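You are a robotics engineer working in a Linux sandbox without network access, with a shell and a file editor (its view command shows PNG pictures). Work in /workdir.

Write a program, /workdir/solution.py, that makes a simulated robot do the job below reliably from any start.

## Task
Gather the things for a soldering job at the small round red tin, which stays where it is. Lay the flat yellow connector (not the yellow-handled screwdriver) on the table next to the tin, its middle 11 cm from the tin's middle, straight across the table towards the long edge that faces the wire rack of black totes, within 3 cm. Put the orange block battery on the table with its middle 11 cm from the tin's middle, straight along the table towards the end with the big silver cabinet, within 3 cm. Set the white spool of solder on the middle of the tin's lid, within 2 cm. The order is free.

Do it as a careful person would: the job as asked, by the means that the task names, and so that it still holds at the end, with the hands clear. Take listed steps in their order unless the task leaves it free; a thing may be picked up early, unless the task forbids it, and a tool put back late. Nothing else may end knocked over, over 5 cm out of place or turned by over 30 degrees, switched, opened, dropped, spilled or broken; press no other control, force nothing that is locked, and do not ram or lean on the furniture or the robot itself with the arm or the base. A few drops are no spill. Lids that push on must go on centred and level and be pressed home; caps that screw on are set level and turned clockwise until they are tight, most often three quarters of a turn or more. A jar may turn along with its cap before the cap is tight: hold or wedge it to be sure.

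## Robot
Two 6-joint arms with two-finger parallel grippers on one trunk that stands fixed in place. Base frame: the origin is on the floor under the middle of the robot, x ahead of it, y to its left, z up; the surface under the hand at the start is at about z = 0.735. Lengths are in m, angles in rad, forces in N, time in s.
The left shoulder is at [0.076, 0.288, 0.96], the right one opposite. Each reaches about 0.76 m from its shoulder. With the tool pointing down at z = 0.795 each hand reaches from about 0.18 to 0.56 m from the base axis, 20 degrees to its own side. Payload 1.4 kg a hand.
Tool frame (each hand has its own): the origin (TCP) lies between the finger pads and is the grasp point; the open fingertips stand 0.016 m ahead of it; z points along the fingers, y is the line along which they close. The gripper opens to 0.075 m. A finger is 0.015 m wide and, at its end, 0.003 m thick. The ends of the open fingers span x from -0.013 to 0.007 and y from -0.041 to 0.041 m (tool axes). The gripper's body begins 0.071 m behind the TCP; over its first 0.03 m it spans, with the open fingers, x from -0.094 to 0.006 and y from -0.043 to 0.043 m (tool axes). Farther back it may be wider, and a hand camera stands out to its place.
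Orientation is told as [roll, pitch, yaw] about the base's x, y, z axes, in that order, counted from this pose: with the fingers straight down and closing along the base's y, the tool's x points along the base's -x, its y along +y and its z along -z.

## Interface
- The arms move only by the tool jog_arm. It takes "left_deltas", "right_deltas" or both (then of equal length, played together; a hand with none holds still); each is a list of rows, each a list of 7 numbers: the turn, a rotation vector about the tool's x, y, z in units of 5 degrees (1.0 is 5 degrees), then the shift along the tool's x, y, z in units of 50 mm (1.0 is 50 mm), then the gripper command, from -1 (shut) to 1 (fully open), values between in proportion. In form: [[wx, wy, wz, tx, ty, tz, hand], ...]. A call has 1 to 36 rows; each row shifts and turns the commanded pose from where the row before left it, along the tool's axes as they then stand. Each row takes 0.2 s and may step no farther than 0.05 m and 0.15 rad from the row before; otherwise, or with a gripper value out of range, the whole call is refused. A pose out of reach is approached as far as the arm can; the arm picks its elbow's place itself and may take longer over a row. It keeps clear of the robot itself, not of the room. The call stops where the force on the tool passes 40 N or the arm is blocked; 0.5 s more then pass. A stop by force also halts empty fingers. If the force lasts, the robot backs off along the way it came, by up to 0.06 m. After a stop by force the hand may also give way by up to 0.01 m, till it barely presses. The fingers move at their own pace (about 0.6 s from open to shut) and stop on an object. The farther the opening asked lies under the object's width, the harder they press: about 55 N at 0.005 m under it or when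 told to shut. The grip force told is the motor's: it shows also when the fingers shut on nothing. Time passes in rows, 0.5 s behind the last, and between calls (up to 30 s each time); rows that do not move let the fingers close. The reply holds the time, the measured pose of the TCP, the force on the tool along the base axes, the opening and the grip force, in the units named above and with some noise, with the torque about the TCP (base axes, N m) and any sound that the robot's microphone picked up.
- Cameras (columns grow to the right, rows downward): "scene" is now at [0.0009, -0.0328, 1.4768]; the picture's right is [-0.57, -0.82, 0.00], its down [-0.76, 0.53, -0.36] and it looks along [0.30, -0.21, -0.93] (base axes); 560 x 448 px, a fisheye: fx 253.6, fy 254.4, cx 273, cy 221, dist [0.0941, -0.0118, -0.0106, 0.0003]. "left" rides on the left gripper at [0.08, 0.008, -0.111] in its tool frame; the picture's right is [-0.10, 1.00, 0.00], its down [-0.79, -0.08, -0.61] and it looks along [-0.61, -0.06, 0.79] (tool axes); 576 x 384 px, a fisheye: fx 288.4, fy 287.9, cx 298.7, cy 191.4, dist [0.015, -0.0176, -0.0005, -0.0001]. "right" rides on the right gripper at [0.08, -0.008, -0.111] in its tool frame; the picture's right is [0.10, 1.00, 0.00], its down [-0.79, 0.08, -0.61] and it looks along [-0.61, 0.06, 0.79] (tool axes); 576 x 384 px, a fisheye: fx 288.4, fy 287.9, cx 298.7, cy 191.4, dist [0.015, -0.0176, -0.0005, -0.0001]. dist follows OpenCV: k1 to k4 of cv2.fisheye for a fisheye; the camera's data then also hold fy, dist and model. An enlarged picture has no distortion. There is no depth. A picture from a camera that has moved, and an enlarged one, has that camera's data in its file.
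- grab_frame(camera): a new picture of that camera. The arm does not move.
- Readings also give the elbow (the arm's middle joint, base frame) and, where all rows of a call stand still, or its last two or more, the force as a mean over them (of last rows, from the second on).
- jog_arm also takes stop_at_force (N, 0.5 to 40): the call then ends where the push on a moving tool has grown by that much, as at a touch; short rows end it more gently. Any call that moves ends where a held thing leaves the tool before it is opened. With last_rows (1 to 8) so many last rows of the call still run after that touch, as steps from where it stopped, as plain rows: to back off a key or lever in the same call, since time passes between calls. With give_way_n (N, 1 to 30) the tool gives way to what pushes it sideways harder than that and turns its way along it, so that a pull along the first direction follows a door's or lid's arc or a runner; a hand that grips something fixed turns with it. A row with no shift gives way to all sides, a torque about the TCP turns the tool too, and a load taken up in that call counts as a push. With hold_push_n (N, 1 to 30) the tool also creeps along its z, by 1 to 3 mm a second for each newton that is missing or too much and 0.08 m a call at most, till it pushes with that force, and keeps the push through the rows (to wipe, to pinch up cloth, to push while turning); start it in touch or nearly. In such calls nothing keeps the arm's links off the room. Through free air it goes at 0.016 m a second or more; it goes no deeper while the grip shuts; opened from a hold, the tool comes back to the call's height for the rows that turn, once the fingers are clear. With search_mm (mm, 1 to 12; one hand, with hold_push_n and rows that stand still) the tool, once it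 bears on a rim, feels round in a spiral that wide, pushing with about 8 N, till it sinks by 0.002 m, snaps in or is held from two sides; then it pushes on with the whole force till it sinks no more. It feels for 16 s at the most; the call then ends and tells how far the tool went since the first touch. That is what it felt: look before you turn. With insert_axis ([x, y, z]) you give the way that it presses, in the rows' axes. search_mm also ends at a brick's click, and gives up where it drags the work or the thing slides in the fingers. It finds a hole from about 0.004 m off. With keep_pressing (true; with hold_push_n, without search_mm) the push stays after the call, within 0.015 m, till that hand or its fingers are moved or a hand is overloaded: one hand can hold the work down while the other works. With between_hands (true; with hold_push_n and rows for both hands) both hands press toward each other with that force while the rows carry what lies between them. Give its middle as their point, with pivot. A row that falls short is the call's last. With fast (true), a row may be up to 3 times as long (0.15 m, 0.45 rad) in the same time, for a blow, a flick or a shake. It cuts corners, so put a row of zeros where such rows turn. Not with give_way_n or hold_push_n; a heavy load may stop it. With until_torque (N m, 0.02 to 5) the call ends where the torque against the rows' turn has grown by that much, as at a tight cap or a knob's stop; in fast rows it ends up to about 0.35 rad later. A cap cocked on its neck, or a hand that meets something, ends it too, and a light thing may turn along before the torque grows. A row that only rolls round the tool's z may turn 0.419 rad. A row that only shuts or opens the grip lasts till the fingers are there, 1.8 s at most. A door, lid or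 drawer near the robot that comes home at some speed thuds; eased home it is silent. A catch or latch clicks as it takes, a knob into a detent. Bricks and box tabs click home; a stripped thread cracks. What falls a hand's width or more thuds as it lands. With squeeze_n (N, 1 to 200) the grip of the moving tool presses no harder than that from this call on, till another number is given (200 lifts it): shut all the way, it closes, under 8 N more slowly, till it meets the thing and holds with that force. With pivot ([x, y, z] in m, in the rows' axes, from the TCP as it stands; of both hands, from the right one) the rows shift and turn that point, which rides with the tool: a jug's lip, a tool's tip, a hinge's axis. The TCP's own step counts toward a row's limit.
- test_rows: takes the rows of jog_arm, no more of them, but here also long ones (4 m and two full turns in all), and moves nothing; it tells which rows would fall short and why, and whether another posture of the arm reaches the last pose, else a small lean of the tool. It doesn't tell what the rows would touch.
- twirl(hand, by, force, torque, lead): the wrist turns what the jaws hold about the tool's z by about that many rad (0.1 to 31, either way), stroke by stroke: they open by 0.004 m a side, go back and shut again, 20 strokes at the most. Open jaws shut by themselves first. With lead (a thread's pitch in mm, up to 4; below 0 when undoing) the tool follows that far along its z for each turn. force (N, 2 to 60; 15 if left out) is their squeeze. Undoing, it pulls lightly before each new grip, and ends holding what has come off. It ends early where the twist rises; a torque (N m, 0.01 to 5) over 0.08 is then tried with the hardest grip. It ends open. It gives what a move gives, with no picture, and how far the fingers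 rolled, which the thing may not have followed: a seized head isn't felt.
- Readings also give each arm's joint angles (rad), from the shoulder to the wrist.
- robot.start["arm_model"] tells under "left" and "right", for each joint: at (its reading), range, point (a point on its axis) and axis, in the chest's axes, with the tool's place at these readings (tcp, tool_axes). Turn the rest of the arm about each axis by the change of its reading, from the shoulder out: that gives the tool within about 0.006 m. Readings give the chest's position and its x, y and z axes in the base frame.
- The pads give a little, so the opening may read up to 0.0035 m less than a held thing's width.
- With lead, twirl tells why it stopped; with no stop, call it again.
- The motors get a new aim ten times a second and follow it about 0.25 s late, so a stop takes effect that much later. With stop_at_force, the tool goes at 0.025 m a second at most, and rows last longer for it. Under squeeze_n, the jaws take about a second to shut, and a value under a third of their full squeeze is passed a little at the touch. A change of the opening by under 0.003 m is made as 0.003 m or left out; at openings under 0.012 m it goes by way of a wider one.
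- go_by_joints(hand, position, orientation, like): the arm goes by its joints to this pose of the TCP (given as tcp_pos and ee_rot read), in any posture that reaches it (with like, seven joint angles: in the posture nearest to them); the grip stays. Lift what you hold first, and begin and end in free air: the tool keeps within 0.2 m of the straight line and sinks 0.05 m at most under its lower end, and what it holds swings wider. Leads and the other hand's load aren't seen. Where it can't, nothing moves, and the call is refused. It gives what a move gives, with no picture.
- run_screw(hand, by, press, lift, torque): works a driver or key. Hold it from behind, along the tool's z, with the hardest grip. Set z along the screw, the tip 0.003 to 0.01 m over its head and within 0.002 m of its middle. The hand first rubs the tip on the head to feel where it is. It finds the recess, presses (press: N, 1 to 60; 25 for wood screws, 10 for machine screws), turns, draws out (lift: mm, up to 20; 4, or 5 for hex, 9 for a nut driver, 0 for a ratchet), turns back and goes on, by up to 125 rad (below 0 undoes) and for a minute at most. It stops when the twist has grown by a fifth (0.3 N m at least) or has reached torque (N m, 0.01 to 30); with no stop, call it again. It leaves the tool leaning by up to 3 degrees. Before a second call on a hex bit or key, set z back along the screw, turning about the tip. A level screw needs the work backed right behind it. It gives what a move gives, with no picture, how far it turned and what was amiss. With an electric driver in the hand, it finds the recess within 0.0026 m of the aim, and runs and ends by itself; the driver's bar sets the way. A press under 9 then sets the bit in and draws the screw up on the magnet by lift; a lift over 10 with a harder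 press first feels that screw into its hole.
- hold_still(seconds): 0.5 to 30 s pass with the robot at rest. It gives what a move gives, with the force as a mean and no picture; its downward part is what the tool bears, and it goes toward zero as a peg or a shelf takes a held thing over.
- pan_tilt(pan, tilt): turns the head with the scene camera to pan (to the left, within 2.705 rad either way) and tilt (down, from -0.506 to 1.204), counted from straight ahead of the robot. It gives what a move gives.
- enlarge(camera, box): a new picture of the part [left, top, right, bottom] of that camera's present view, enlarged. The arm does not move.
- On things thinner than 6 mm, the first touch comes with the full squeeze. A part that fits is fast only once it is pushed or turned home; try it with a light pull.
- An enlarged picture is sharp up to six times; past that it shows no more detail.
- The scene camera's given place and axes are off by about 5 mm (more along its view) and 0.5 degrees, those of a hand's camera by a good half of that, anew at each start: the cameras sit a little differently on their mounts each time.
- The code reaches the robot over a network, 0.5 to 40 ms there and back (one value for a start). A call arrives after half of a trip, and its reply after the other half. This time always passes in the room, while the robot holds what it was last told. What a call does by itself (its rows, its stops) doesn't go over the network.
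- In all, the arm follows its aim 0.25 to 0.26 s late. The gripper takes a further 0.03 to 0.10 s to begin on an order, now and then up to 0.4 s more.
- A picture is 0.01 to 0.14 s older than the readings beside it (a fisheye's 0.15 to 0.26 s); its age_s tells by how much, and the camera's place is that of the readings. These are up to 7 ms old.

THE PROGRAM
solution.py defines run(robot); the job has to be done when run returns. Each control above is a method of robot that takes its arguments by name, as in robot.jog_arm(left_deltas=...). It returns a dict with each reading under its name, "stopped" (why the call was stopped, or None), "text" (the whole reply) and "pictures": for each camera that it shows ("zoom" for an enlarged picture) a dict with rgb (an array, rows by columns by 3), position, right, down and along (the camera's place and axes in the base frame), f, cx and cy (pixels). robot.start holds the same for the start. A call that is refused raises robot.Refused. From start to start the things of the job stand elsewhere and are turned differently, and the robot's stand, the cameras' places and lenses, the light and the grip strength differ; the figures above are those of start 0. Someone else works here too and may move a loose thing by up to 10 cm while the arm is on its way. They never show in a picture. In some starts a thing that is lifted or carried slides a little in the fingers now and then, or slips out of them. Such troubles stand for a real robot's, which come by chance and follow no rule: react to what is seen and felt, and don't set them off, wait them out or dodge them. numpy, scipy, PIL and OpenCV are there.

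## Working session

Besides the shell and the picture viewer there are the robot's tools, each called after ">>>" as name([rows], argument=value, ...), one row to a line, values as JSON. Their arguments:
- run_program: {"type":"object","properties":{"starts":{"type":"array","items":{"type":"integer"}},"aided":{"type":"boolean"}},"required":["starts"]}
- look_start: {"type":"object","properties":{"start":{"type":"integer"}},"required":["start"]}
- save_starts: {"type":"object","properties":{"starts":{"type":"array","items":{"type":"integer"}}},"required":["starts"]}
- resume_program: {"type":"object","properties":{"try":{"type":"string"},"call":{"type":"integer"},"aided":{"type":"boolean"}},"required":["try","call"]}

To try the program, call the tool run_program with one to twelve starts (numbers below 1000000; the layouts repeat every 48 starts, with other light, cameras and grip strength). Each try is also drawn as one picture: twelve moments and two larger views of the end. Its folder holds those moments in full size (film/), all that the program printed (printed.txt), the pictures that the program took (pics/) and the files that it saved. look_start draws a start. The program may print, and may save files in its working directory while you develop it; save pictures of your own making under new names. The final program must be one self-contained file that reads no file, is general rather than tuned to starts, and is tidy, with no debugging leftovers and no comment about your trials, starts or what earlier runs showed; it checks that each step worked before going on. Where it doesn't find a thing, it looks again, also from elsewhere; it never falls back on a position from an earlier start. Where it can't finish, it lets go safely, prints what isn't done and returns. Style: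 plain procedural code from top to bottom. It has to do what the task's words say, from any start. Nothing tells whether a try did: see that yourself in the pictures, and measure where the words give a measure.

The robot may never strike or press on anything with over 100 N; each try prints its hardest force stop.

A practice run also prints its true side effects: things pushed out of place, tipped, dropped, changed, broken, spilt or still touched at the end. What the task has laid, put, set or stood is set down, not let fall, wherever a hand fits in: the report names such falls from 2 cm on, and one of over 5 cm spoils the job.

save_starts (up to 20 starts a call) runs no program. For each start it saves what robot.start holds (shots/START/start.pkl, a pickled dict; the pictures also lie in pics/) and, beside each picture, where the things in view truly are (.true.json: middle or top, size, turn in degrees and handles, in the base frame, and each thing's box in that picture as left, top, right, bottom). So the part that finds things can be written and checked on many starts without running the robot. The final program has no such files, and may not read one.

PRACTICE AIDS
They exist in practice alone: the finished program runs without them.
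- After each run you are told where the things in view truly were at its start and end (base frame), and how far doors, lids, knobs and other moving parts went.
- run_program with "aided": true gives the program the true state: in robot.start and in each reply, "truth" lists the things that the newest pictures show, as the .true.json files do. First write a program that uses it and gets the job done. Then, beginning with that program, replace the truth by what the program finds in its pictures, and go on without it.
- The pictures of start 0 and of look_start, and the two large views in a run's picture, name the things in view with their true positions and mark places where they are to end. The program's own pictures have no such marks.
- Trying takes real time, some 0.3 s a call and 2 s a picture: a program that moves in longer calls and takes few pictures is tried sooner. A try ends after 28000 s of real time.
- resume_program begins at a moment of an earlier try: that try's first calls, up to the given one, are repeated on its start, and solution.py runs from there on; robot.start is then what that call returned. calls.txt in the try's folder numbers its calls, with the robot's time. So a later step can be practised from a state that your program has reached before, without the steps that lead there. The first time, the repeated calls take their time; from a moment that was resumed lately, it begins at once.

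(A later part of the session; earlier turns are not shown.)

```bash
cd /workdir && cat src/e_plan.py src/f_job.py
```

```text
# ----------------------------------------------------------------- planning
#
# A "hold" is a thing as it lies in the tool frame. Costs grow from 0 where
# there is ample room to infinity where there is too little.

PAD = np.array([-0.004, 0.0, 0.007])
FAR_LOOK, NEAR_LOOK = 0.13, 0.06
CARRY_HEIGHTS = 0.06, 0.09, 0.12, 0.16

# The ways each thing may be left, and what they cost.
ENDS = {"connector": [(np.eye(3), 0), (turned("x", np.pi), 0)],
        "spool": [(np.eye(3), 0), (turned("x", np.pi), 0)],
        "battery": [(np.eye(3), 0)] + [(turned("y", np.pi / 2) @ turned("z", face * np.pi / 2), 10) for face in range(4)]}


def shortfall(value, least, ample):
    return np.where(value < least, np.inf, (np.maximum(ample - value, 0) / (ample - least)) ** 2)


def picked(pose, index):
    return pose[0][index], pose[1][index]


def hold_of(thing, pose):
    position, axes = pose
    return new_thing(thing.kind, np.einsum("...i,...ij->...j", thing.middle - position, axes),
                     np.swapaxes(axes, -1, -2) @ thing.axes)


def held_thing(hold, pose):
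    position, axes = pose
    return new_thing(hold.kind, position + axes @ hold.middle, axes @ hold.axes)


def pose_on(thing, hold):
    """The TCP pose that has this hold on a thing."""
    axes = thing.axes @ hold.axes.T
    return thing.middle - axes @ hold.middle, axes


def gaps(cell, points, without, body=True):
    """How near each set of points comes to the clutter, the other things and the robot's body."""
    index = np.moveaxis((points - cell.clutter.corner) / VOXEL, -1, 0)
    found = [ndimage.map_coordinates(cell.clutter.distance, index, order=1, mode="nearest") - VOXEL / 2]
    found += [thing_distance(points, thing) for thing in cell.things.values() if thing.kind not in without]
    found += [box_distance(points, middle, np.eye(3), size) - 0.008 for middle, size in BODY if body]
    return np.min(found, axis=(0, -1))


def reach_cost(cell, hand, pose):
    joints, spare = joints_for(hand, *as_read(cell, hand, pose))
    margin = np.minimum(joints - LOWEST, HIGHEST - joints).min(-1)
    twisted = (joints[..., 5] - np.pi / 2) ** 2 + joints[..., 6] ** 2
    return shortfall(spare, 0.0018, 0.04) + shortfall(margin, 0.03, 0.2) + 0.15 * twisted


def table_cost(hand, pose):
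    position, axes = pose
    body, tips = ((axes[..., 2, :] @ points.T).min(-1) + position[..., 2] - TABLE
                  for points in (hand_points(hand), both_fingers(0.045)))
    return 3 * shortfall(body, 0.003, 0.025) + 0.5 * shortfall(tips, 0.0, 0.007)


def room_cost(cell, hand, pose, opening, kind, ample=0.03):
    """For how near the hand and the arm come to anything but the thing of this kind."""
    links = pose_for(hand, joints_at(cell, hand, pose))[2]
    return (4 * shortfall(gaps(cell, carried(pose, hand_points(hand)), [kind]), 0.002, ample)
            + 3 * shortfall(gaps(cell, carried(pose, both_fingers(opening)), [kind]), 0.002, ample - 0.01)
            + 2 * shortfall(gaps(cell, links, [kind], body=False), 0.035, 0.035 + ample))


def column_cost(cell, hand, pose, opening, kind, backs=()):
    """For the room at these poses, above them, and drawn back from them by these distances."""
    stations = [raised(cell, hand, pose, rise) for rise in (0, 0.055, 0.11)]
    stations += [raised(cell, hand, pose, 0, back) for back in backs]
    reached = np.isfinite([reach_cost(cell, hand, station) for station in stations]).all(0)
    return np.where(reached, np.max([room_cost(cell, hand, station, opening, kind) for station in stations], 0), np.inf)


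def turning_cost(axes, other):
    """From 0 to 1 as two orientations differ."""
    return np.sqrt(np.maximum(3 - (axes * other).sum((-1, -2)), 0)) / 2


def grips_for(thing):
    """TCP poses and openings that grip a thing, and what each costs for being askew or off the middle."""
    if thing.kind in ROUND and upright(thing):
        faces = np.arange(36) * np.pi / 18
    else:
        lines = [axis for axis in thing.axes.T if abs(axis[2]) < 0.5 and extent(thing, axis) < 0.06]
        faces = [bearing_of(line) + turn for line in lines for turn in (np.pi / 2, -np.pi / 2)]
    skews, banks, slides, margins = {
        "connector": (range(-24, 25, 8), range(-20, 21, 10), np.linspace(-0.9, 0.9, 13), [0.028]),
        "battery": ([-10, 0, 10], [0], [-0.4, 0, 0.4], [0.03, 0.018]),
        "spool": ([0], [0], [0], [0.03])}[thing.kind]
    rises = [0.002, 0.005, 0.008] + [0.012] * int(extent(thing, UP) > 0.03)
    face, skew, bank, tilt, slide, rise, margin = np.array(list(product(
        faces, skews, banks, range(-48, 63, 3), slides, rises, margins))).T
    axes = tool_axes(face + skew * DEGREE, tilt * DEGREE, bank * DEGREE)
    pad = thing.middle + (slide * extent(thing, level(face)) / 2)[:, None] * level(face) + rise[:, None] * UP
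    width = extent(thing, level(face + np.pi / 2))
    cost = ((skew / 22) ** 2 + (bank / 16) ** 2 + ((tilt - 15) / 80) ** 2 + 0.8 * slide ** 2 + 3 * slide ** 8
            + (rise / 0.015) ** 2 + 3 * width)
    return (pad - axes @ PAD, axes), np.minimum(width + margin, WIDEST), cost


def placings(cell, hand, hold, spot, count, leans):
    """TCP poses that set held things down on a spot, turned many ways, and their costs for reach and table."""
    ends, costs, lean = zip(*[(turned("z", 2 * np.pi * yaw / count) @ rest, cost + (lean / 7) ** 2, lean)
                              for rest, cost in ENDS[hold.kind] for yaw in range(count) for lean in leans])
    middle, own = hold.middle[..., None, :], hold.axes[..., None, :, :]
    axes = np.array(ends) @ np.swapaxes(own, -1, -2) @ turned("y", np.array(lean) * DEGREE)
    height = extent(new_thing(hold.kind, spot, axes @ own), UP)
    pose = spot + height[..., None] / 2 * UP - (axes @ middle[..., None])[..., 0], axes
    return pose, costs + reach_cost(cell, hand, pose) + table_cost(hand, pose)


def best_placing(cell, hand, hold, spot, opening, start):
    """The best TCP pose to set a held thing down on a spot, coming from a pose, and its cost."""
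    leans = [0, -4, 4, -8, 8, -14, 14] if hold.kind == "connector" else [0, -3, 3]
    pose, cost = placings(cell, hand, hold, spot, 36, leans)
    cost = cost + turning_cost(pose[1], start[1])
    best = np.argsort(cost)[:100]
    pose, cost = picked(pose, best), cost[best]
    beside = [hold.kind] + ["tin"] * int(spot[2] > TABLE)
    cost = cost + column_cost(cell, hand, pose, opening, hold.kind)
    cost = cost + 3 * shortfall(gaps(cell, carried(pose, surface(hold)), beside), 0.002, 0.02)
    return picked(pose, cost.argmin()), cost.min()


def best_carry(cell, hand, hold, start, end):
    """The poses over the start and the end between which a thing is best carried, and the cost."""
    options = []
    for height in CARRY_HEIGHTS:
        bottoms = [carried(pose, surface(hold))[:, 2].min() for pose in (start, end)]
        over = [raised(cell, hand, pose, max(TABLE + height - bottom, least))
                for pose, bottom, least in zip((start, end), bottoms, (0, 0.045))]
        path = joint_path(hand, *(joints_for(hand, *pose)[0] for pose in over))
        load = carried(path, surface(hold))
        cost = (room_cost(cell, hand, path, extent(hold, np.eye(3)[1]), hold.kind, 0.04) + table_cost(hand, path)
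                + 4 * shortfall(np.minimum(gaps(cell, load, [hold.kind]), load[..., 2].min(-1) - TABLE), 0.008, 0.04))
        options.append((over, cost.max() + 6 * height))
    return min(options, key=lambda option: option[1])


def best_grips(cell, hand, thing, spot, facing):
    """The most promising grips of a hand for moving a thing to a spot: their cost, pose and opening."""
    pose, opening, cost = grips_for(thing)
    cost = cost + reach_cost(cell, hand, pose) + table_cost(hand, pose)
    if facing is not None:
        cost = cost + 2 * turning_cost(pose[1], facing)
    for failed in cell.failed:
        if failed.hand == hand and failed.hold.kind == thing.kind:
            cost = cost + 0.7 * (turning_cost(pose[1], failed.grip[1]) < 0.15)
    keep = np.argsort(cost)[:6000]
    onward = placings(cell, hand, hold_of(thing, picked(pose, keep)), spot, 12, [0])[1].min(-1)
    order = np.argsort(cost[keep] + onward)[:2500]
    keep, onward = keep[order], onward[order]
    pose, opening, cost = picked(pose, keep), opening[keep], cost[keep]
    straddle = thing_distance(carried(pose, both_fingers(opening)), thing).min(-1)
    cost = cost + column_cost(cell, hand, pose, opening, thing.kind, [0.03, NEAR_LOOK, FAR_LOOK])
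    cost = cost + shortfall(straddle, 0.004, 0.014)
    return [(cost[i], picked(pose, i), opening[i]) for i in np.argsort(cost + onward)[:200:8]
            if np.isfinite(cost[i] + onward[i])]


def best_plan(cell, thing, spot, hands, facing=None):
    """The best way to move a thing to a spot, or None. With facing, grips near those tool axes are preferred."""
    best = None
    for hand in hands:
        for cost, pose, opening in best_grips(cell, hand, thing, spot, facing):
            if best and cost > best.cost:
                continue
            hold = hold_of(thing, pose)
            end, placing_cost = best_placing(cell, hand, hold, spot, opening, pose)
            path = joint_path(hand, *way_in(cell, hand, raised(cell, hand, pose, 0, FAR_LOOK)))
            cost = cost + placing_cost + room_cost(cell, hand, path, WIDEST, None, 0.04).max()
            if cost < (best.cost if best else np.inf):
                cost = cost + best_carry(cell, hand, hold, pose, end)[1]
            if cost < (best.cost if best else np.inf):
                best = SimpleNamespace(hand=hand, grip=pose, hold=hold, opening=opening, spot=spot, cost=cost)
                best.note = (placing_cost, end)  #dev
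    say('plan', thing.kind, best and tell_plan(cell, thing, best))  #dev
    return best


# ---------------------------------------------- looking with the hand's camera

def hand_outlines(cell, hand, thing, within):
    """Outlines of a thing's colour in a close picture of where it should be."""
    camera = hand_camera(cell, hand)
    if not in_view(camera, thing.middle, 20):
        return []
    close = enlarged(cell, hand, camera, thing.middle, 0.04 + within)
    hidden = hidden_pixels(cell, close, thing.kind, thing.middle)
    keep_sight(close, thing, hidden, within, true_pose(cell, hand))  #dev
    found = outlines(close, thing.kind, thing.middle, within + 0.015, hidden)
    return found + (edge_outlines(close, thing, hidden) if thing.kind == "spool" else [])


def hand_fit(sights, pivot, spread, start):
    """The hand's shift and turn and the loose thing's slide that explain these (outline, thing) pairs."""
    def corrected(values):
        turn = matrix(values[3:6])
        return [(SimpleNamespace(**{**vars(outline), "rim": outline.rim @ turn.T,
                                    "camera": moved_camera(outline.camera, values[:3], turn, pivot)}),
                 thing if thing.kind == "tin" else shifted(thing, values[6:])) for outline, thing in sights]

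    values = best_fit(lambda trial: [rim_gaps(outline.camera["position"], outline.rim, thing)
                                     for outline, thing in corrected(trial)], spread, start)
    draw_fit(corrected(values))  #dev
    return min(match(*sight) for sight in corrected(values)), values


def correct_hand(cell, hand, kinds, doubt):
    """Correct the hand's error, and a loose thing's place, by what its camera sees. Tells what it saw."""
    cell.readings = cell.robot.hold_still(seconds=0.5)
    pivot = true_pose(cell, hand)[0]
    spread = np.array([0.01] * 3 + [3 * DEGREE] * 3 + [0.005, 0.005, 8 * DEGREE]) * doubt
    sights = []
    for kind in kinds:
        thing, fits = cell.things[kind], []
        for outline in hand_outlines(cell, hand, thing, 0.03):
            offset = patch_middle(thing, outline.camera["position"]) - outline.camera["position"]
            for shift in [np.zeros(3)] + ([offset - length(offset) * outline.ray] if outline.filled else []):
                fits.append((*hand_fit([(outline, thing)], pivot, spread, np.r_[shift, np.zeros(6)]), outline))
        score, values, outline = max(fits, key=lambda fit: fit[0], default=(0, None, None))
        say('  saw', kind, round(score, 2), values is not None and values * UNITS, level=1)  #dev
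        if score > 0.5:
            sights.append((outline, thing, values))
    if len(sights) > 1:
        start = sights[1][2].copy()
        start[6:] = sights[0][2][6:] + np.r_[(start - sights[0][2])[:2], 0]
        score, values = hand_fit([sight[:2] for sight in sights], pivot, spread, start)
        say('  both', round(score, 2), values * UNITS, level=1)  #dev
        sights = [(*sight[:2], values) for sight in sights] if score > 0.5 else sights[:1]
    if sights:
        _, thing, values = sights[0]
        shift, turn = cell.error[hand]
        cell.error[hand] = shift + values[:3], matrix(values[3:6]) @ turn
        cell.things[thing.kind] = thing if thing.kind == "tin" else shifted(thing, values[6:])
    say('  error', cell.error[hand][0] * 1000, vector(cell.error[hand][1]) / DEGREE, level=1)  #dev
    return [thing.kind for _, thing, _ in sights]


def measured_hold(cell, hand, hold):
    """The hold as the hand's camera shows it; a thing may have turned or slid in the fingers."""
    cell.readings = cell.robot.hold_still(seconds=0.5)
    pose = true_pose(cell, hand)

    def slid(values):
        turn = matrix(values[3:])
        return new_thing(hold.kind, PAD + values[:3] + turn @ (hold.middle - PAD), turn @ hold.axes)

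    # The fingers tend to square a thing up, and it may swing about the line between them.
    line = hold.axes[:, np.abs(hold.axes[1]).argmax()]
    squared = np.r_[0, 0, 0, np.cross(line, [0, np.sign(line[1]), 0]) * (hold.kind not in ROUND)]
    spread = [0.006, 0.003, 0.006, 6 * DEGREE, 8 * DEGREE, 6 * DEGREE]
    best, best_score = hold, 0.45
    for outline in hand_outlines(cell, hand, held_thing(hold, pose), 0.02):
        for guess in [np.zeros(6), squared] + [np.r_[0, 0, 0, 0, swing * DEGREE, 0] for swing in (-15, 15)]:
            values = guess + best_fit(lambda trial: [rim_gaps(outline.camera["position"], outline.rim,
                                                              held_thing(slid(guess + trial), pose))], spread)
            score = match(outline, held_thing(slid(values), pose))
            draw_fit([(outline, held_thing(slid(values), pose))])  #dev
            say('  hold', round(score, 2), values * UNITS[:6], level=1)  #dev
            if score > best_score + 0.03:
                best, best_score = slid(values), score
    say('  held at', describe(cell, held_thing(best, pose)), true_height(held_thing(best, pose)), level=1)  #dev
    return best


# ------------------------------------------------------------ moving a thing

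def holding(cell, hand):
    return cell.opening[hand] == 0 and grip_width(cell, hand) > 0.008


def check_grip(cell, hand, kind):
    if not holding(cell, hand):
        raise Setback(f"the {kind} is not in the fingers")


def reach_for(cell, plan):
    """Bring the open fingers round a thing, looking on the way. The plan is renewed at the first look."""
    hand, kind = plan.hand, plan.hold.kind

    def station(rise, back):
        return raised(cell, hand, pose_on(cell.things[kind], plan.hold), rise, back)

    def look(doubt):
        if kind not in correct_hand(cell, hand, [kind, "tin"], doubt):
            raise Setback(f"the {kind} is not where it was")

    travel(cell, hand, way_in(cell, hand, station(0, FAR_LOOK)))
    look(1.0)
    renewed = best_plan(cell, cell.things[kind], plan.spot, [hand], true_pose(cell, hand)[1])
    if renewed is None:
        raise Setback(f"there is no room to grip the {kind}")
    plan.hold, plan.opening = renewed.hold, renewed.opening
    if miss_of(cell, hand, station(0, FAR_LOOK)) > 0.03:
        travel(cell, hand, [joints_at(cell, hand, station(0, FAR_LOOK))], 0.02)
        look(0.7)
    set_opening(cell, hand, plan.opening)
    ease(cell, hand, station(0, NEAR_LOOK), 0.004)
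    look(0.5)
    ease(cell, hand, station(0.02, 0.015), 0.003)
    ease(cell, hand, station(0, 0), 0.003)
    correct_hand(cell, hand, [kind], 0.3)
    ease(cell, hand, station(0, 0), 0.003)


def pick_up(cell, plan):
    hand, kind = plan.hand, plan.hold.kind
    plan.grip = true_pose(cell, hand)
    plan.hold = hold_of(cell.things[kind], plan.grip)
    set_opening(cell, hand, 0)
    say('  grip', grip_width(cell, hand), cell.readings[hand + '_grasp_force'], level=1)  #dev
    check_grip(cell, hand, kind)
    lift(cell, hand, 0.04)
    check_grip(cell, hand, kind)


def carry(cell, hand, hold, end):
    """Carry the held thing till it is over its place at this TCP pose."""
    over, cost = best_carry(cell, hand, hold, true_pose(cell, hand), end)
    if not np.isfinite(cost):
        raise Setback(f"there is no way to carry the {hold.kind}")
    travel(cell, hand, [joints_at(cell, hand, pose) for pose in over], 0.02)
    check_grip(cell, hand, hold.kind)


def deliver(cell, plan):
    """Carry the held thing to its spot and lower it till it rests there."""
    hand, kind = plan.hand, plan.hold.kind

    def placing():
        plan.hold = measured_hold(cell, hand, plan.hold)
        end, cost = best_placing(cell, hand, plan.hold, plan.spot, plan.opening, true_pose(cell, hand))
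        say('  placing', round(cost, 2), tell_pose(end), level=1)  #dev
        if not np.isfinite(cost):
            raise Setback(f"there is no room to set the {kind} down")
        return end

    end = placing()
    carry(cell, hand, plan.hold, end)
    cell.things[kind] = held_thing(plan.hold, true_pose(cell, hand))
    correct_hand(cell, hand, ["tin"], 0.7)
    end = placing()
    ease(cell, hand, raised(cell, hand, end, 0.04), 0.005)
    ease(cell, hand, raised(cell, hand, end, 0.018), 0.003)
    touched = sink(cell, hand, 0.06)
    check_grip(cell, hand, kind)
    say('  touch', (true_pose(cell, hand)[0] - end[0]) * 1000, level=1)  #dev
    if not touched:
        raise Setback(f"the {kind} found nothing to rest on")


def put_back(cell, plan):
    """Lower the held thing where it came from or, if the way there is blocked, where it is."""
    with suppress(Setback):
        carry(cell, plan.hand, plan.hold, plan.grip)
        ease(cell, plan.hand, raised(cell, plan.hand, plan.grip, 0.03), 0.005)
    with suppress(Setback):
        if holding(cell, plan.hand):
            sink(cell, plan.hand, 0.25)


def withdraw(cell, plan):
    """Let go, and take the hand up and away."""
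    hand = plan.hand
    with suppress(Setback):
        if holding(cell, hand):
            cell.things[plan.hold.kind] = held_thing(plan.hold, true_pose(cell, hand))
            set_opening(cell, hand, plan.opening)
        lift(cell, hand, 0.08)
    cell.opening[hand] = WIDEST
    park(cell, hand)


def move_thing(cell, plan):
    """Try to move a thing as planned. Either way, the hand ends empty and parked."""
    try:
        reach_for(cell, plan)
        pick_up(cell, plan)
        deliver(cell, plan)
    except Setback as setback:
        print(f"Setback: {setback}.")
        say('SETBACK', setback)  #dev
        cell.failed.append(plan)
        if holding(cell, plan.hand):
            put_back(cell, plan)
    withdraw(cell, plan)


# ------------------------------------------------------------------- the job

TOLERANCE = {"connector": 0.03, "battery": 0.03, "spool": 0.02}
MARGIN = 0.008
MOST_MOVES = 14


def spot_for(cell, kind):
    """The point that a thing is to rest on. Seen from the table, the cabinet is to the right of the rack."""
    under_tin = np.r_[cell.things["tin"].middle[:2], TABLE]
    return under_tin + {"connector": BESIDE_TIN * cell.toward_rack,
                        "battery": BESIDE_TIN * np.cross(cell.toward_rack, UP),
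                        "spool": SIZE["tin"][2] * UP}[kind]


def in_place(cell, kind, margin):
    if kind not in cell.things or "tin" not in cell.things:
        return False
    thing = cell.things[kind]
    foot = thing.middle - extent(thing, UP) / 2 * UP
    say('  off', kind, (foot - spot_for(cell, kind)) * 1000, level=1)  #dev
    return length(foot - spot_for(cell, kind)) < TOLERANCE[kind] - margin


def next_plan(cell, kinds):
    """The easiest move, the spool rather last. If no thing can go straight to its spot, one goes part of the way."""
    for part in 1.0, 0.5, 0.3, 0.7:
        plans = []
        for kind in kinds:
            thing, spot = cell.things[kind], spot_for(cell, kind)
            if part < 1:
                spot = np.r_[(thing.middle + part * (spot - thing.middle))[:2], TABLE]
            plan = best_plan(cell, thing, spot, SIDE)
            if plan and plan.cost < 3:
                return plan
            plans += [plan] if plan else []
        if plans:
            return min(plans, key=lambda plan: plan.cost + 4 * (plan.hold.kind == "spool"))
    return None


def get_bearings(cell):
    """Clear the head's view, and find the tin and which way the table lies."""
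    for hand in SIDE:
        park(cell, hand)
    if survey(cell, ["tin"]):
        raise Setback("the tin was not found")
    ahead = bearing_of(cell.things["tin"].middle)
    cell.home_pan = ahead - np.copysign(STEREO_PAN / 2, ahead)
    cell.toward_rack = find_rack(cell)


def gather(cell):
    """Look, and move one thing, till the look shows all of them well within their tolerance."""
    for moves in range(MOST_MOVES + 1):
        if "tin" in survey(cell, SIZE):
            raise Setback("the tin was not found")
        kinds = [kind for kind in TOLERANCE if kind in cell.things and not in_place(cell, kind, MARGIN)]
        if not kinds or moves == MOST_MOVES:
            return
        map_clutter(cell)
        plan = next_plan(cell, kinds)
        if plan is None:
            raise Setback(f"there is no safe way to move the {' or the '.join(kinds)}")
        move_thing(cell, plan)


def run(robot):
    cell = new_cell(robot)
    try:
        get_bearings(cell)
        gather(cell)
    except (Setback, robot.Refused) as setback:
        print(f"Stopped: {setback}.")
        say('STOPPED', setback)  #dev
    undone = [kind for kind in TOLERANCE if cell.toward_rack is None or not in_place(cell, kind, 0)]
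    print(f"Not done: {', '.join(undone)}." if undone else "The connector, the battery and the spool are in place.")
```

```bash
cd /workdir && cat src/z_dev.py build.py ed.py nt.sh hv.py rep.py off.py tab.py sg.py sv.py; ls runs; ls runs/012* | head -40
```

```text
# ---- development only
import pickle, time, traceback
np.set_printoptions(precision=1, suppress=True, linewidth=200)
NAME = {'tin': 'flux tin lid', 'spool': 'solder spool', 'battery': 'block battery', 'connector': 'thermocouple connector'}
TRUTH = {}
NOTES = []
VERBOSE = 0
SHOWN = [0]
LOG = []


def say(*a, level=0):
    line = f"[{len(LOG)}] " + ' '.join(str(np.array(x) if isinstance(x, list) and x and isinstance(x[0], float) else x) for x in a)
    NOTES.append(line)
    if level <= VERBOSE - 1:
        print(line)


def describe(cell, thing):
    o = f"{thing.middle * 1000} yaw {bearing_of(thing.axes[:, 0] if upright(thing) else thing.axes[:, 2]) / DEGREE:.0f} {'' if upright(thing) else 'LYING'}"
    t = TRUTH.get(NAME[thing.kind])
    if t:
        o += f" err {(thing.middle - t['centre'])[:2] * 1000} trueyaw {t['yaw']}"
    return o


def show(name, rgb, *masks):
    im = rgb.copy()
    for m, c in zip(masks, [(255, 0, 255), (0, 0, 255), (0, 255, 0)]):
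        im[m] = 0.5 * im[m] + 0.5 * np.array(c)
    SHOWN[0] += 1
    cv2.imwrite(f'dbg_{SHOWN[0]:02d}_{name}.jpg', im[..., ::-1])


def show_heights(h):
    im = cv2.applyColorMap(np.clip(h / 0.08 * 255, 0, 255).astype(np.uint8), cv2.COLORMAP_TURBO)[::-1, ::-1, ::-1]
    show('heights', cv2.resize(im, None, fx=3, fy=3, interpolation=cv2.INTER_NEAREST))


UNITS = np.array([1000] * 3 + [1 / DEGREE] * 3 + [1000, 1000, 1 / DEGREE])
FITS = []


def tell_pose(pose):
    p, R = pose
    head = np.arctan2(-R[0, 1], R[1, 1]); z = turned('z', -head) @ R[:, 2]
    return f"{p * 1000} head {head / DEGREE:.0f} tilt {np.arctan2(z[0], np.hypot(z[1], z[2])) / DEGREE:.0f} bank {np.arcsin(R[2, 1]) / DEGREE:.0f}"


def tell_plan(cell, thing, plan):
    pose = pose_on(thing, plan.hold); h = plan.hand
    g = [gaps(cell, carried(pose, pts), [thing.kind]) for pts in (hand_points(h), both_fingers(plan.opening))]
    low = carried(pose, hand_points(h))[:, 2].min() - TABLE
    pad = (pose[0] + pose[1] @ PAD - thing.middle) @ thing.axes
    return (f"{h} cost {plan.cost:.1f} (place {plan.note[0]:.1f}) {tell_pose(pose)} pad {pad * 1000} open {plan.opening * 1000:.0f} gaps {np.array(g + [low]) * 1000}"
            f" spare {joints_for(h, *as_read(cell, h, pose))[1] * 1000:.0f} -> {tell_pose(plan.note[1])}")


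def true_height(thing):
    t = TRUTH.get(NAME[thing.kind])
    return f"dz {(thing.middle[2] - t['centre'][2]) * 1000:.1f} tilt {np.arccos(min(1, abs(thing.axes[2, 2]))) / DEGREE:.0f} truetilt {t.get('tilt')}" if t else ''


def draw_fit(sights):
    for ol, th in sights:
        sc = match(ol, th); key = (len(LOG), th.kind)
        if FITS and FITS[-1][0] == key:
            if FITS[-1][1] >= sc:
                continue
            FITS.pop()
        im = ol.camera['rgb'].copy(); im[ol.hidden] = im[ol.hidden] * .7 + np.array([0, 0, 70])
        for part in shape_of(th):
            cv2.polylines(im, [cv2.convexHull(to_pixels(ol.camera, part).round().astype(np.int32))], True, (255, 0, 255), 1)
        for p in to_pixels(ol.camera, ol.camera['position'] + ol.rim):
            cv2.circle(im, tuple(map(int, p.round())), 2, (0, 255, 0), -1)
        im = cv2.resize(im, (320, 320), interpolation=cv2.INTER_AREA)
        cv2.putText(im, f'{len(LOG)} {sc:.2f}', (5, 20), 0, .6, (255, 255, 0), 2)
        FITS.append((key, sc, im))


SIGHTS = []


def keep_sight(camera, thing, hidden, within, pose):
    c = {k: v for k, v in camera.items() if k != 'rgb'}
    SIGHTS.append((len(LOG), c, cv2.imencode('.png', camera['rgb'])[1], vars(thing).copy(), np.packbits(hidden), within, pose, dict(TRUTH)))


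def save_fits():
    pickle.dump(SIGHTS, open('sights.pkl', 'wb'))
    if FITS:
        o = np.zeros((320 * ((len(FITS) + 5) // 6), 320 * 6, 3), np.uint8)
        for k, f in enumerate(FITS):
            o[k // 6 * 320:k // 6 * 320 + 320, k % 6 * 320:k % 6 * 320 + 320] = f[2]
        cv2.imwrite('fits.jpg', o[..., ::-1])


class Log:
    def __init__(s, robot):
        s.r = robot; s.start = robot.start; s.Refused = robot.Refused
        s.keep('start', {}, robot.start)

    def keep(s, n, k, r):
        for t in r.get('truth', []) or []:
            TRUTH[t['name']] = t
        r = dict(r); r['pictures'] = {c: {a: b for a, b in p.items() if a != 'rgb'} for c, p in (r.get('pictures') or {}).items()}
        LOG.append((n, k, r))

    def __getattr__(s, n):
        f = getattr(s.r, n)

        def g(**k):
            r = f(**k); s.keep(n, k, r)
            return r
        return g


plain_run = globals().get('run')


def run(robot):
    try:
        plain_run(Log(robot))
    except Exception:
        NOTES.append(traceback.format_exc()); print(traceback.format_exc()[-900:])
    finally:
        save_fits()
        pickle.dump(LOG, open('log.pkl', 'wb'))
        open('notes.txt', 'w').write('\n'.join(NOTES) + '\n')
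import glob,sys,re
mode=sys.argv[1] if len(sys.argv)>1 else 'dev'
src=''.join(open(f).read() for f in sorted(glob.glob('/workdir/src/[a-y]_*.py')))
if mode=='final':
    src=''.join(l for l in src.splitlines(True) if not l.rstrip().endswith('#dev'))
else:
    for f in sys.argv[2:]: src+='\n\n'+open(f).read()
    src+=open('/workdir/src/z_dev.py').read()
compile(src,'solution.py','exec')
open('/workdir/solution.py','w').write(src); print(len(src.splitlines()),'lines')
def sub(f,a,b,n=1):
    f='/workdir/src/'+f
    s=open(f).read(); assert s.count(a)>=1,(f,a); open(f,'w').write(s.replace(a,b) if n==0 else s.replace(a,b,n))
def between(f,a,b,new):
    f='/workdir/src/'+f
    s=open(f).read(); i=s.index(a); j=s.index(b,i) if b else len(s); open(f,'w').write(s[:i]+new+s[j:])
#!/bin/bash
# brief notes of a run
grep -v "   ease\|   down\|park lead\|warp\|  error\|  off \|saw tin 0 \|find scene.* \(1.0\|0.9[0-9]*\)$\|  hold " runs/$1/notes.txt | cut -c1-200
# head-view close-ups of one kind in the first full survey of runs: python hv.py kind run...
from rep import *
import tab,sys
def closeups(run,kind):
    L=loadlog(run); g=[i for i,(n,k,r) in enumerate(L) if n=='pan_tilt' and k['tilt']<.5][-1]
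    T=tab.truth(int(run.split('start')[1])%48); c=np.array(T[G['NAME'][kind]]['centre']); cell=cell_at(run,g+2)
    for i in range(g+2,g+32):
        n,k,r=L[i]
        if n=='jog_arm': break
        if n=='enlarge' and k['box'][2]-k['box'][0]<100:
            p=r['pictures']['zoom']; m=at_height(p['position'],p['along'],c[2])
            yield i,cell,p,m,c
if __name__=='__main__':
  kind=sys.argv[1]
  for run in sys.argv[2:]:
    for i,cell,p,m,c in closeups('runs/'+run,kind):
        for ol in outlines(p,kind,m,.05,hidden_pixels(cell,p,kind,m)):
            sc,th=resting_fit(ol,kind,TABLE)
            if th: 
                G['LOG'].append(0); draw_fit([(ol,th)]); h,s,v=hue_strength_value(p['rgb'])
                print(len(G['LOG']),run,i,round(sc,2),(th.middle-c)[:2]*1000,round(bearing_of(th.axes[:,0])/DEGREE),upright(th),'hue %.1f sat %.2f'%(np.median(h[ol.patch]),np.median(s[ol.patch])))
  os.chdir('pics'); save_fits()
import dev,os,sys,time,glob; from off import loadlog,mont
G=dev.load(); globals().update({k:v for k,v in G.items() if k!='__builtins__'})
class Replay:
    def __init__(s,run,i=1):
        s.L=loadlog(run); s.i=i; s.start=s.L[0][2]; s.Refused=KeyError
        for n,k,r in s.L[:i]:
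            for t in r.get('truth',[]): G['TRUTH'][t['name']]=t
    def __getattr__(s,n):
        def g(**k):
            if n=='enlarge':
                j=s.i; C=[]
                while j<len(s.L) and s.L[j][0] in('enlarge','grab_frame'):
                    if s.L[j][0]==n: C.append(s.L[j])
                    j+=1
                m,kk,r=min(C,key=lambda c:np.abs(np.array(c[1]['box'])-k['box']).sum())
            else:
                while s.L[s.i][0]!=n: s.i+=1
                m,kk,r=s.L[s.i]; s.i+=1
            for t in r.get('truth',[]): G['TRUTH'][t['name']]=t
            return r
        return g
def cell_at(run,i):
    """cell as it was after call i, with things from the truth unless given"""
    rb=Replay(run,i+1); cell=new_cell(rb); cell.readings=rb.L[i][2]['state']
    cell.command={h:read_pose(cell,h) for h in SIDE}
    return cell
import pickle,json,glob,os,cv2,numpy as np
from kin import *
from tab import mont
np.set_printoptions(precision=4,suppress=True,linewidth=200)
def loadpic(path):
    c=json.load(open(path[:-4]+'.json'))
    c={k:(np.array(v) if isinstance(v,list) else v) for k,v in c.items()}
    c['rgb']=cv2.imread(path)[...,::-1].copy(); return c
def loadlog(run,images=True):
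    L=pickle.load(open(f'{run}/log.pkl','rb'))
    F={c:sorted(glob.glob(f'{run}/pics/*_{c}.png'),key=lambda f:int(os.path.basename(f).split('_')[0])) for c in('scene','left','right','zoom')}
    last=None
    for i,(n,k,r) in enumerate(L):
        if 'left_tcp_pos' in r: last=r
        r['state']=last
        for c,p in r['pictures'].items():
            if F[c]:
                p['file']=F[c].pop(0)
                if images: p['rgb']=cv2.imread(p['file'])[...,::-1].copy()
    return L
def pose(r,h):
    r=r.get('state',r); return np.array(r[h+'_tcp_pos']),rot_of(r[h+'_ee_rot'])
import json,pickle,glob,numpy as np
STARTS=[s for s in range(48) if s!=45]
def truth(s):
    T={}
    for c in ['scene','left','right']:
        for t in json.load(open(f'/workdir/shots/{s}/pics/000_{c}.true.json'))['things']:
            T.setdefault(t['name'],t)
    return T
def start(s): return pickle.load(open(f'/workdir/shots/{s}/start.pkl','rb'))
def mont(ims,n):
    h=max(i.shape[0] for i in ims);w=max(i.shape[1] for i in ims)
    o=np.zeros((h*((len(ims)+n-1)//n),w*n,3),np.uint8)
    for k,i in enumerate(ims): o[k//n*h:k//n*h+i.shape[0],k%n*w:k%n*w+i.shape[1]]=i
    return o
# offline look at hand-camera sights
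import dev,pickle,glob,sys,os; from off import mont
G=dev.load(); globals().update({k:v for k,v in G.items() if k!='__builtins__'})
def sights(run):
    for i,c,png,th,hid,within,pose,truth in pickle.load(open(run+'/sights.pkl','rb')):
        c=dict(c); c['rgb']=cv2.imdecode(png,1); n=c['rgb'].shape[:2]
        yield SimpleNamespace(i=i,camera=c,thing=SimpleNamespace(**th),hidden=np.unpackbits(hid)[:n[0]*n[1]].reshape(n)>0,within=within,pose=pose,truth=truth,run=run)
def fit(s,doubt=1.0):
    spread=np.array([0.01]*3+[3*DEGREE]*3+[0.005,0.005,8*DEGREE])*doubt; fits=[]; th=s.thing
    for ol in outlines(s.camera,th.kind,th.middle,s.within+.015,s.hidden):
        off=patch_middle(th,s.camera['position'])-s.camera['position']
        for sh in np.zeros(3),off-length(off)*ol.ray:
            fits.append(hand_fit([(ol,th)],s.pose[0],spread,np.r_[sh,np.zeros(6)]))
    return max(fits,key=lambda f:f[0],default=(0,None))
def out():
    os.chdir('/workdir/pics'); save_fits(); os.chdir('/workdir')
def cands(s):
    th=s.thing
    return outlines(s.camera,th.kind,th.middle,s.within+.015,s.hidden)+(edge_outlines(s.camera,th,s.hidden) if th.kind=='spool' else [])
def fit(s,doubt=1.0,only=None):
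    spread=np.array([0.01]*3+[3*DEGREE]*3+[0.005,0.005,8*DEGREE])*doubt; fits=[]; th=s.thing
    for ol in cands(s):
        if only is not None and ol.filled!=only: continue
        off=patch_middle(th,s.camera['position'])-s.camera['position']
        for sh in [np.zeros(3)]+([off-length(off)*ol.ray] if ol.filled else []):
            fits.append(hand_fit([(ol,th)],s.pose[0],spread,np.r_[sh,np.zeros(6)]))
    return max(fits,key=lambda f:f[0],default=(0,None))
# python sv.py run:i,i,... : refit and show these sights (raw when nothing is found)
from sg import *
for a in sys.argv[1:]:
    run,ids=a.split(':'); ids=[int(i) for i in ids.split(',')]
    for s in sights('runs/'+run):
        if s.i in ids:
            G['LOG'].append(0); n=len(G['FITS']); r=fit(s); print(len(G['LOG']),run,s.i,s.thing.kind,round(r[0],2),r[1]*UNITS if r[0] else '')
            if len(G['FITS'])==n:
                draw_fit([(SimpleNamespace(camera=s.camera,hidden=s.hidden,patch=np.ones_like(s.hidden),filled=True,rim=s.camera['along'][None]),s.thing)])
out()
002_start1
005_start0
006_start0
007_start14
007_start21
007_start30
007_start36
008_start14
008_start21
008_start30
008_start36
009_start14
009_start30
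009_start36
009_start5
010_start14
010_start30
010_start5
011_start14
011_start2
011_start3
011_start30
012_start0
012_start1
012_start18
012_start3
012_start30
012_start4
012_start6
012_start7
runs/012_start0:
calls.txt
dbg_01_edge.jpg
dbg_02_bare.jpg
dbg_03_heights.jpg
dbg_04_bare.jpg
dbg_05_heights.jpg
dbg_06_bare.jpg
dbg_07_heights.jpg
film
film.png
fits.jpg
log.pkl
notes.txt
pics
printed.txt
sights.pkl
solution.py

runs/012_start1:
calls.txt
dbg_01_edge.jpg
dbg_02_bare.jpg
dbg_03_heights.jpg
dbg_04_bare.jpg
dbg_05_heights.jpg
dbg_06_bare.jpg
dbg_07_heights.jpg
dbg_08_bare.jpg
dbg_09_heights.jpg
dbg_10_bare.jpg
dbg_11_heights.jpg
dbg_12_bare.jpg
dbg_13_heights.jpg
dbg_14_bare.jpg
dbg_15_heights.jpg
dbg_16_bare.jpg
dbg_17_heights.jpg
dbg_18_bare.jpg
dbg_19_heights.jpg
```

```bash
cd /workdir && for s in 1; do ./nt.sh 012_start$s | head -50; done; echo ------; ./nt.sh 012_start18 | head -70
```

```text
[18] rack 179.5 [np.int64(0), np.int64(5667)]
[28] find scene connector None 0.62
[32] find scene connector None 0.62
[36] find scene connector None 0.62
[40] find left connector [ 718.  -337.3  746. ] yaw 20  err [ -29.  -383.3] trueyaw -104.0 0.68
[56] plan connector right cost 2.8 (place 0.8) [ 694.9 -343.9  756.9] head 12 tilt 39 bank -10 pad [-16.6  -0.    8. ] open 54 gaps [32.9 22.2 45.6] spare 23 -> [488.9 -54.  761.1] head -18 tilt 35 ba
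[59]   saw connector 0.58 [12.4 -5.6 13.7  0.4 -5.  -1.1 -3.1  1.4 -0.2]
[59] plan connector right cost 2.9 (place 0.6) [ 691.4 -341.8  756.1] head 3 tilt 45 bank 0 pad [-16.6  -0.    8. ] open 54 gaps [27.  16.1 31.5] spare 36 -> [505.1 -83.2 756.1] head 64 tilt 45 bank 0
[62]   saw connector 0.43 [-12.3  -1.8   8.9   1.    2.3  -0.1   3.1   0.5  -0.5]
[62] SETBACK the connector is not where it was
[74] find scene connector None 0.62
[79] find scene connector None 0.62
[84] find scene connector None 0.62
[89] find left connector [ 717.7 -336.1  746. ] yaw 21  err [ -29.3 -382.1] trueyaw -104.0 0.68
[105] plan connector right cost 3.4 (place 0.6) [ 694.5 -341.6  756.5] head -3 tilt 42 bank 0 pad [-16.7   0.    8. ] open 54 gaps [35.9 16.2 39.2] spare 28 -> [504.2 -82.5 756.5] head 56 tilt 42 bank
[105] plan battery right cost 1.0 (place 0.0) [402.7 145.1 765.1] head 17 tilt 30 bank 0 pad [0. 0. 2.] open 47 gaps [74.1 66.9 76.2] spare 40 -> [ 393.9 -171.1  765.1] head 20 tilt 30 bank 0
[109]   saw battery 0.91 [-7.8  2.8  0.1  4.3  0.4  0.3  1.9 -0.7  2.1]
[110]   saw tin 1.0 [-12.7   4.7  -0.    4.5  -0.6  -1.9   0.    0.    0. ]
[110]   both 0.92 [-12.8   4.3   0.6   4.6  -0.4  -1.8   0.7  -0.9  -0.3]
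[110] plan battery right cost 1.1 (place 0.0) [403.2 144.2 764.7] head 17 tilt 33 bank 0 pad [0. 0. 2.] open 47 gaps [78.1 70.8 68.9] spare 32 -> [ 393.7 -171.2  764.7] head 20 tilt 33 bank 0
[114]   saw battery 0.89 [ 1.3 -1.1 -0.5 -0.1 -0.1 -0.1 -0.3  0.4 -0.3]
[115]   saw tin 1.0 [ 1.  -1.9 -0.3  0.1 -0.   0.1  0.   0.   0. ]
[115]   both 0.89 [ 1.6 -1.8 -0.6  0.1 -0.1 -0.1 -0.1 -0.2 -0.3]
[119]   saw battery 0.6 [-0.  -1.3  0.3 -0.2 -0.  -0.1 -0.   0.2  0.3]
[121]   grip 0.0162 52.0
[124]   held at [407.1 143.8 781.1] yaw 18  err [-7.9 -8.2] trueyaw -163.0 dz 1.1 tilt 3 truetilt 2
[124]   placing 0.03 [ 393.6 -173.2  764.6] head 19 tilt 34 bank -1
[127]   saw tin 0.71 [ 3.1 -3.4  4.7 -0.6 -2.5 -0.3  0.   0.   0. ]
[129]   held at [ 401.3 -173.1  848.7] yaw 20  err [-9.7 -9.1] trueyaw -160.0 dz -0.3 tilt 1 truetilt 2
[129]   placing 0.01 [ 393.2 -173.3  764.7] head 19 tilt 34 bank -0
[145]   touch [ 4.3  2.9 -1. ]
[158] find scene connector None 0.62
[163] find scene connector None 0.62
[168] find scene connector None 0.62
[173] find left connector [ 717.7 -336.4  746. ] yaw 21  err [ -29.3 -382.4] trueyaw -104.0 0.69
[189] plan connector right cost 3.4 (place 0.7) [ 694.5 -342.   756.5] head -3 tilt 42 bank 0 pad [-16.7  -0.    8. ] open 54 gaps [35.3 16.4 39.2] spare 28 -> [508.2 -83.3 756.5] head 66 tilt 42 bank
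[189] plan spool right cost 2.0 (place 0.8) [233.7 -22.7 760. ] head 60 tilt -9 bank 0 pad [0. 0. 2.] open 75 gaps [29.5 37.8 80.5] spare 127 -> [401.4 -62.1 820.4] head 90 tilt -6 bank 0
[193]   saw spool 1.0 [-11.2   6.6 -10.1   3.5  -0.1  -0.4   3.6  -0.8   0.1]
[194]   saw tin 1.0 [-17.6   1.1 -10.2   4.1  -1.3  -1.1   0.    0.    0. ]
[194]   both 1.0 [-16.9   4.7 -10.6   4.1  -1.6  -2.3  -0.   -1.7   0.3]
[194] plan spool right cost 2.4 (place 1.2) [233.6 -24.4 760. ] head 60 tilt -9 bank 0 pad [0. 0. 2.] open 75 gaps [29.4 37.8 80.5] spare 106 -> [402.8 -61.2 819. ] head 120 tilt -9 bank 0
[198]   saw spool 1.0 [ 0.2 -0.5 -1.8  0.3 -0.2  0.  -0.   0.2 -0.1]
[199]   saw tin 1.0 [-0.5 -0.6 -2.5  0.1 -0.6 -0.1  0.   0.   0. ]
[199]   both 1.0 [-0.1 -0.4 -1.8  0.1 -0.4 -0.1 -0.2  0.1 -0.1]
[204]   saw spool 1.0 [ 0.9 -0.2  0.4 -0.   0.  -0.  -0.1  0.   0.2]
[205]   grip 0.0565 51.9
[208]   held at [232.2 -25.4 778.8] yaw 3  err [-8.8 -9.4] trueyaw 142.0 dz 0.8 tilt 1 truetilt 1
[208]   placing 1.43 [404.4 -59.6 819.6] head 127 tilt -9 bank 0
[211]   saw tin 1.0 [ 1.6 -4.   7.2  1.1  0.2  0.   0.   0.   0. ]
[213]   held at [398.4 -63.2 860.6] yaw 70  err [ -6.6 -11.2] trueyaw -151.0 dz 3.6 tilt 2 truetilt 1
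------
[2] STOP left None [ -8.1  -4.4 -23.6] [ 6.4  9.  38.6]
[5] STOP left None [0.6 1.1 2.4] [ 21.5  16.7 -16.3]
[21] rack 0.0 [np.int64(5779), np.int64(0)]
[34] find scene spool [193.6 -48.9 750.5] yaw 0  err [1.6 0.1] trueyaw -87.0 0.8
[51] plan connector left cost 7.6 (place 0.9) [707.9 100.7 755.7] head 10 tilt 48 bank -10 pad [-33.3  -0.    8. ] open 54 gaps [25.  22.  20.1] spare 7 -> [504.8  35.7 760.9] head -46 tilt 44 bank -1
[51] plan battery left cost 0.8 (place 0.2) [464.6 121.4 766.1] head -4 tilt 21 bank 0 pad [0. 0. 2.] open 56 gaps [66.1 52.1 95.2] spare 134 -> [ 404.4 -110.1  766.1] head -10 tilt 21 bank 0
[54]   saw battery 1.0 [-0.4 -1.3 -4.5  1.9 -0.  -0.3  0.8  1.1  0.9]
[55]   saw tin 1.0 [-3.2  1.4 -6.5  1.  -0.7 -0.8  0.   0.   0. ]
[55]   both 1.0 [-1.2 -0.7 -5.   1.9 -0.1 -1.1 -0.1  0.8  0.2]
[55] plan battery left cost 0.9 (place 0.1) [464.4 122.2 766.1] head -4 tilt 21 bank 0 pad [0. 0. 2.] open 56 gaps [66.6 52.7 95.2] spare 135 -> [ 404.4 -110.1  766.1] head -10 tilt 21 bank 0
[59]   saw battery 1.0 [-0.1 -0.9  0.4  0.2  0.1 -0.  -0.  -0.2  0. ]
[60]   saw tin 0.97 [-0.2  0.4 -0.7 -0.5 -0.2 -0.1  0.   0.   0. ]
[60]   both 0.97 [-0.1 -0.2  0.4  0.   0.1  0.   0.1  0.3  0.2]
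[64]   saw battery 1.0 [ 0.  -0.2  0.3  0.1 -0.   0.  -0.  -0.  -0.1]
[65]   grip 0.0252 56.9
[68]   held at [468.8 124.3 782. ] yaw 86  err [-0.2 -0.7] trueyaw -94.0 dz 1.0 tilt 1 truetilt 1
[68]   placing 0.23 [ 405.2 -110.7  771.2] head -20 tilt 19 bank 1
[71]   saw tin 1.0 [ 1.1  1.2 -3.   0.7 -1.2 -0.1  0.   0.   0. ]
[73]   held at [ 411.6 -109.6  845.5] yaw 70  err [-1.4 -1.6] trueyaw -110.0 dz 0.5 tilt 2 truetilt 1
[73]   placing 0.15 [ 405.6 -110.9  774.6] head -20 tilt 18 bank 0
[88]   touch [ 0.5 -0.4  0.4]
[112] plan connector left cost 7.4 (place 0.8) [713.5 100.3 755.7] head 2 tilt 48 bank -10 pad [-27.7   0.    8. ] open 54 gaps [ 9.2 30.1 20.1] spare 5 -> [507.5  31.1 760.7] head -54 tilt 44 bank -1
[112] plan spool right cost 3.2 (place 1.1) [194.9 -49.4 760.5] head -10 tilt -39 bank 0 pad [0. 0. 2.] open 75 gaps [29.8 67.  21.5] spare 147 -> [411.2  -2.3 819.5] head -61 tilt -39 bank 0
[115]   saw spool 1.0 [ 4.8  0.4  1.6  0.5  2.7  0.2 -1.2  0.4 -1.2]
[116] plan spool right cost 2.9 (place 0.6) [193.7 -49.  766.5] head -10 tilt -39 bank 0 pad [0. 0. 8.] open 75 gaps [30.3 68.2 27.5] spare 159 -> [411.4  -2.1 825.5] head -50 tilt -39 bank 0
[121]   saw spool 1.0 [ 0.5 -2.1 -0.7 -0.2  0.1  0.2  0.1  0.9  0.5]
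[126]   saw spool 1.0 [-0.4 -0.9 -0.5 -0.  -0.  -0.1  0.2  0.4  0.4]
[128]   grip 0.0551 56.8
[129] STOP right stopped in row 4 (right hand): the held thing left the tool; the commanded pose is now the measured one [ 0.5 -0.4 -0.9] [0.  1.9 3.7]
[130] SETBACK stopped in row 4 (right hand): the held thing left the tool; the commanded pose is now the measured one
[138] find scene spool [194.  -47.4 750.5] yaw -2  err [ 2.  -0.4] trueyaw -86.0 0.83
[153] plan connector left cost 7.5 (place 0.8) [708.1 100.6 755.7] head 10 tilt 48 bank -10 pad [-33.3  -0.    8. ] open 54 gaps [26.  19.5 20.1] spare 7 -> [504.9  35.7 760.9] head -46 tilt 44 bank -
[153] plan spool left cost 3.4 (place 0.9) [194.8 -47.1 760.5] head 20 tilt -36 bank 0 pad [0. 0. 2.] open 75 gaps [19.7 63.1 27.7] spare 119 -> [411.1  -0.4 819.5] head 52 tilt -36 bank 0
[157]   saw spool 1.0 [ 0.2  2.1 -6.8  0.9 -0.7 -0.3  1.3  0.9  1.7]
[158] plan spool left cost 3.4 (place 1.0) [196.1 -46.3 760.5] head 20 tilt -36 bank 0 pad [0. 0. 2.] open 75 gaps [20.9 64.  27.7] spare 119 -> [411.   -0.4 819.5] head 60 tilt -36 bank 0
[163]   saw spool 0.99 [ 2.  -0.1 -1.  -0.1 -0.1  0.  -0.4 -0.  -0. ]
[171]   saw spool 1.0 [ 0.7 -0.2  0.  -0.  -0.  -0.  -0.1  0.2  0. ]
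[172]   grip 0.0551 57.1
[175]   held at [192.4 -43.5 779.5] yaw -0  err [2.4 0.5] trueyaw -86.0 dz 0.5 tilt 0 truetilt 1
[175]   placing 1.12 [412.9  -0.5 819.1] head 61 tilt -36 bank 1
[180]   held at [409.9   3.1 849.6] yaw 39  err [4.9 6.1] trueyaw -46.0 dz -0.4 tilt 1 truetilt 2
[180]   placing 0.79 [412.2  -0.1 819. ] head 61 tilt -35 bank 0
[195]   touch [-0.5 -0.1 -1. ]
[217] plan connector left cost 7.3 (place 0.8) [708.3 100.8 755.7] head 10 tilt 48 bank -10 pad [-33.3  -0.    8. ] open 54 gaps [25.6 23.3 20.1] spare 7 -> [504.9  35.7 760.9] head -46 tilt 44 bank -
[220]   saw connector 1.0 [-1.1 -3.2 -6.   1.7  0.8 -0.4  0.1  0.2 -0.3]
[220] plan connector left cost 6.1 (place 0.8) [713.9  99.9 755.7] head 9 tilt 48 bank -10 pad [-27.7   0.    8. ] open 54 gaps [22.1 27.3 20.1] spare 6 -> [506.7  30.5 760.6] head -46 tilt 44 bank -1
[224]   saw connector 0.99 [ 0.2 -1.6 -1.1  0.5 -0.1 -0.  -0.   0.1 -0.3]
[228]   saw connector 0.76 [-2.8 -0.5 -0.4  0.   0.1  0.   0.7  0.2 -0.6]
[230]   grip 0.0248 56.5
[233]   held at [743.2 108.2 766.5] yaw 8  err [-8.8 -2.8] trueyaw -82.0 dz 2.5 tilt 6 truetilt 7
[233]   placing 0.95 [502.8  27.6 759.1] head -60 tilt 45 bank -3
[236]   saw tin 0.99 [ 6.5  4.7  0.1 -0.4 -0.9 -0.2  0.   0.   0. ]
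[238]   held at [526.6   3.8 827.1] yaw -60  err [-0.4  2.8] trueyaw -149.0 dz 1.1 tilt 3 truetilt 4
[238]   placing 0.1 [501.7  29.7 756.5] head -60 tilt 48 bank -2
[254]   touch [ 1.8 -1.7 -0.6]
```

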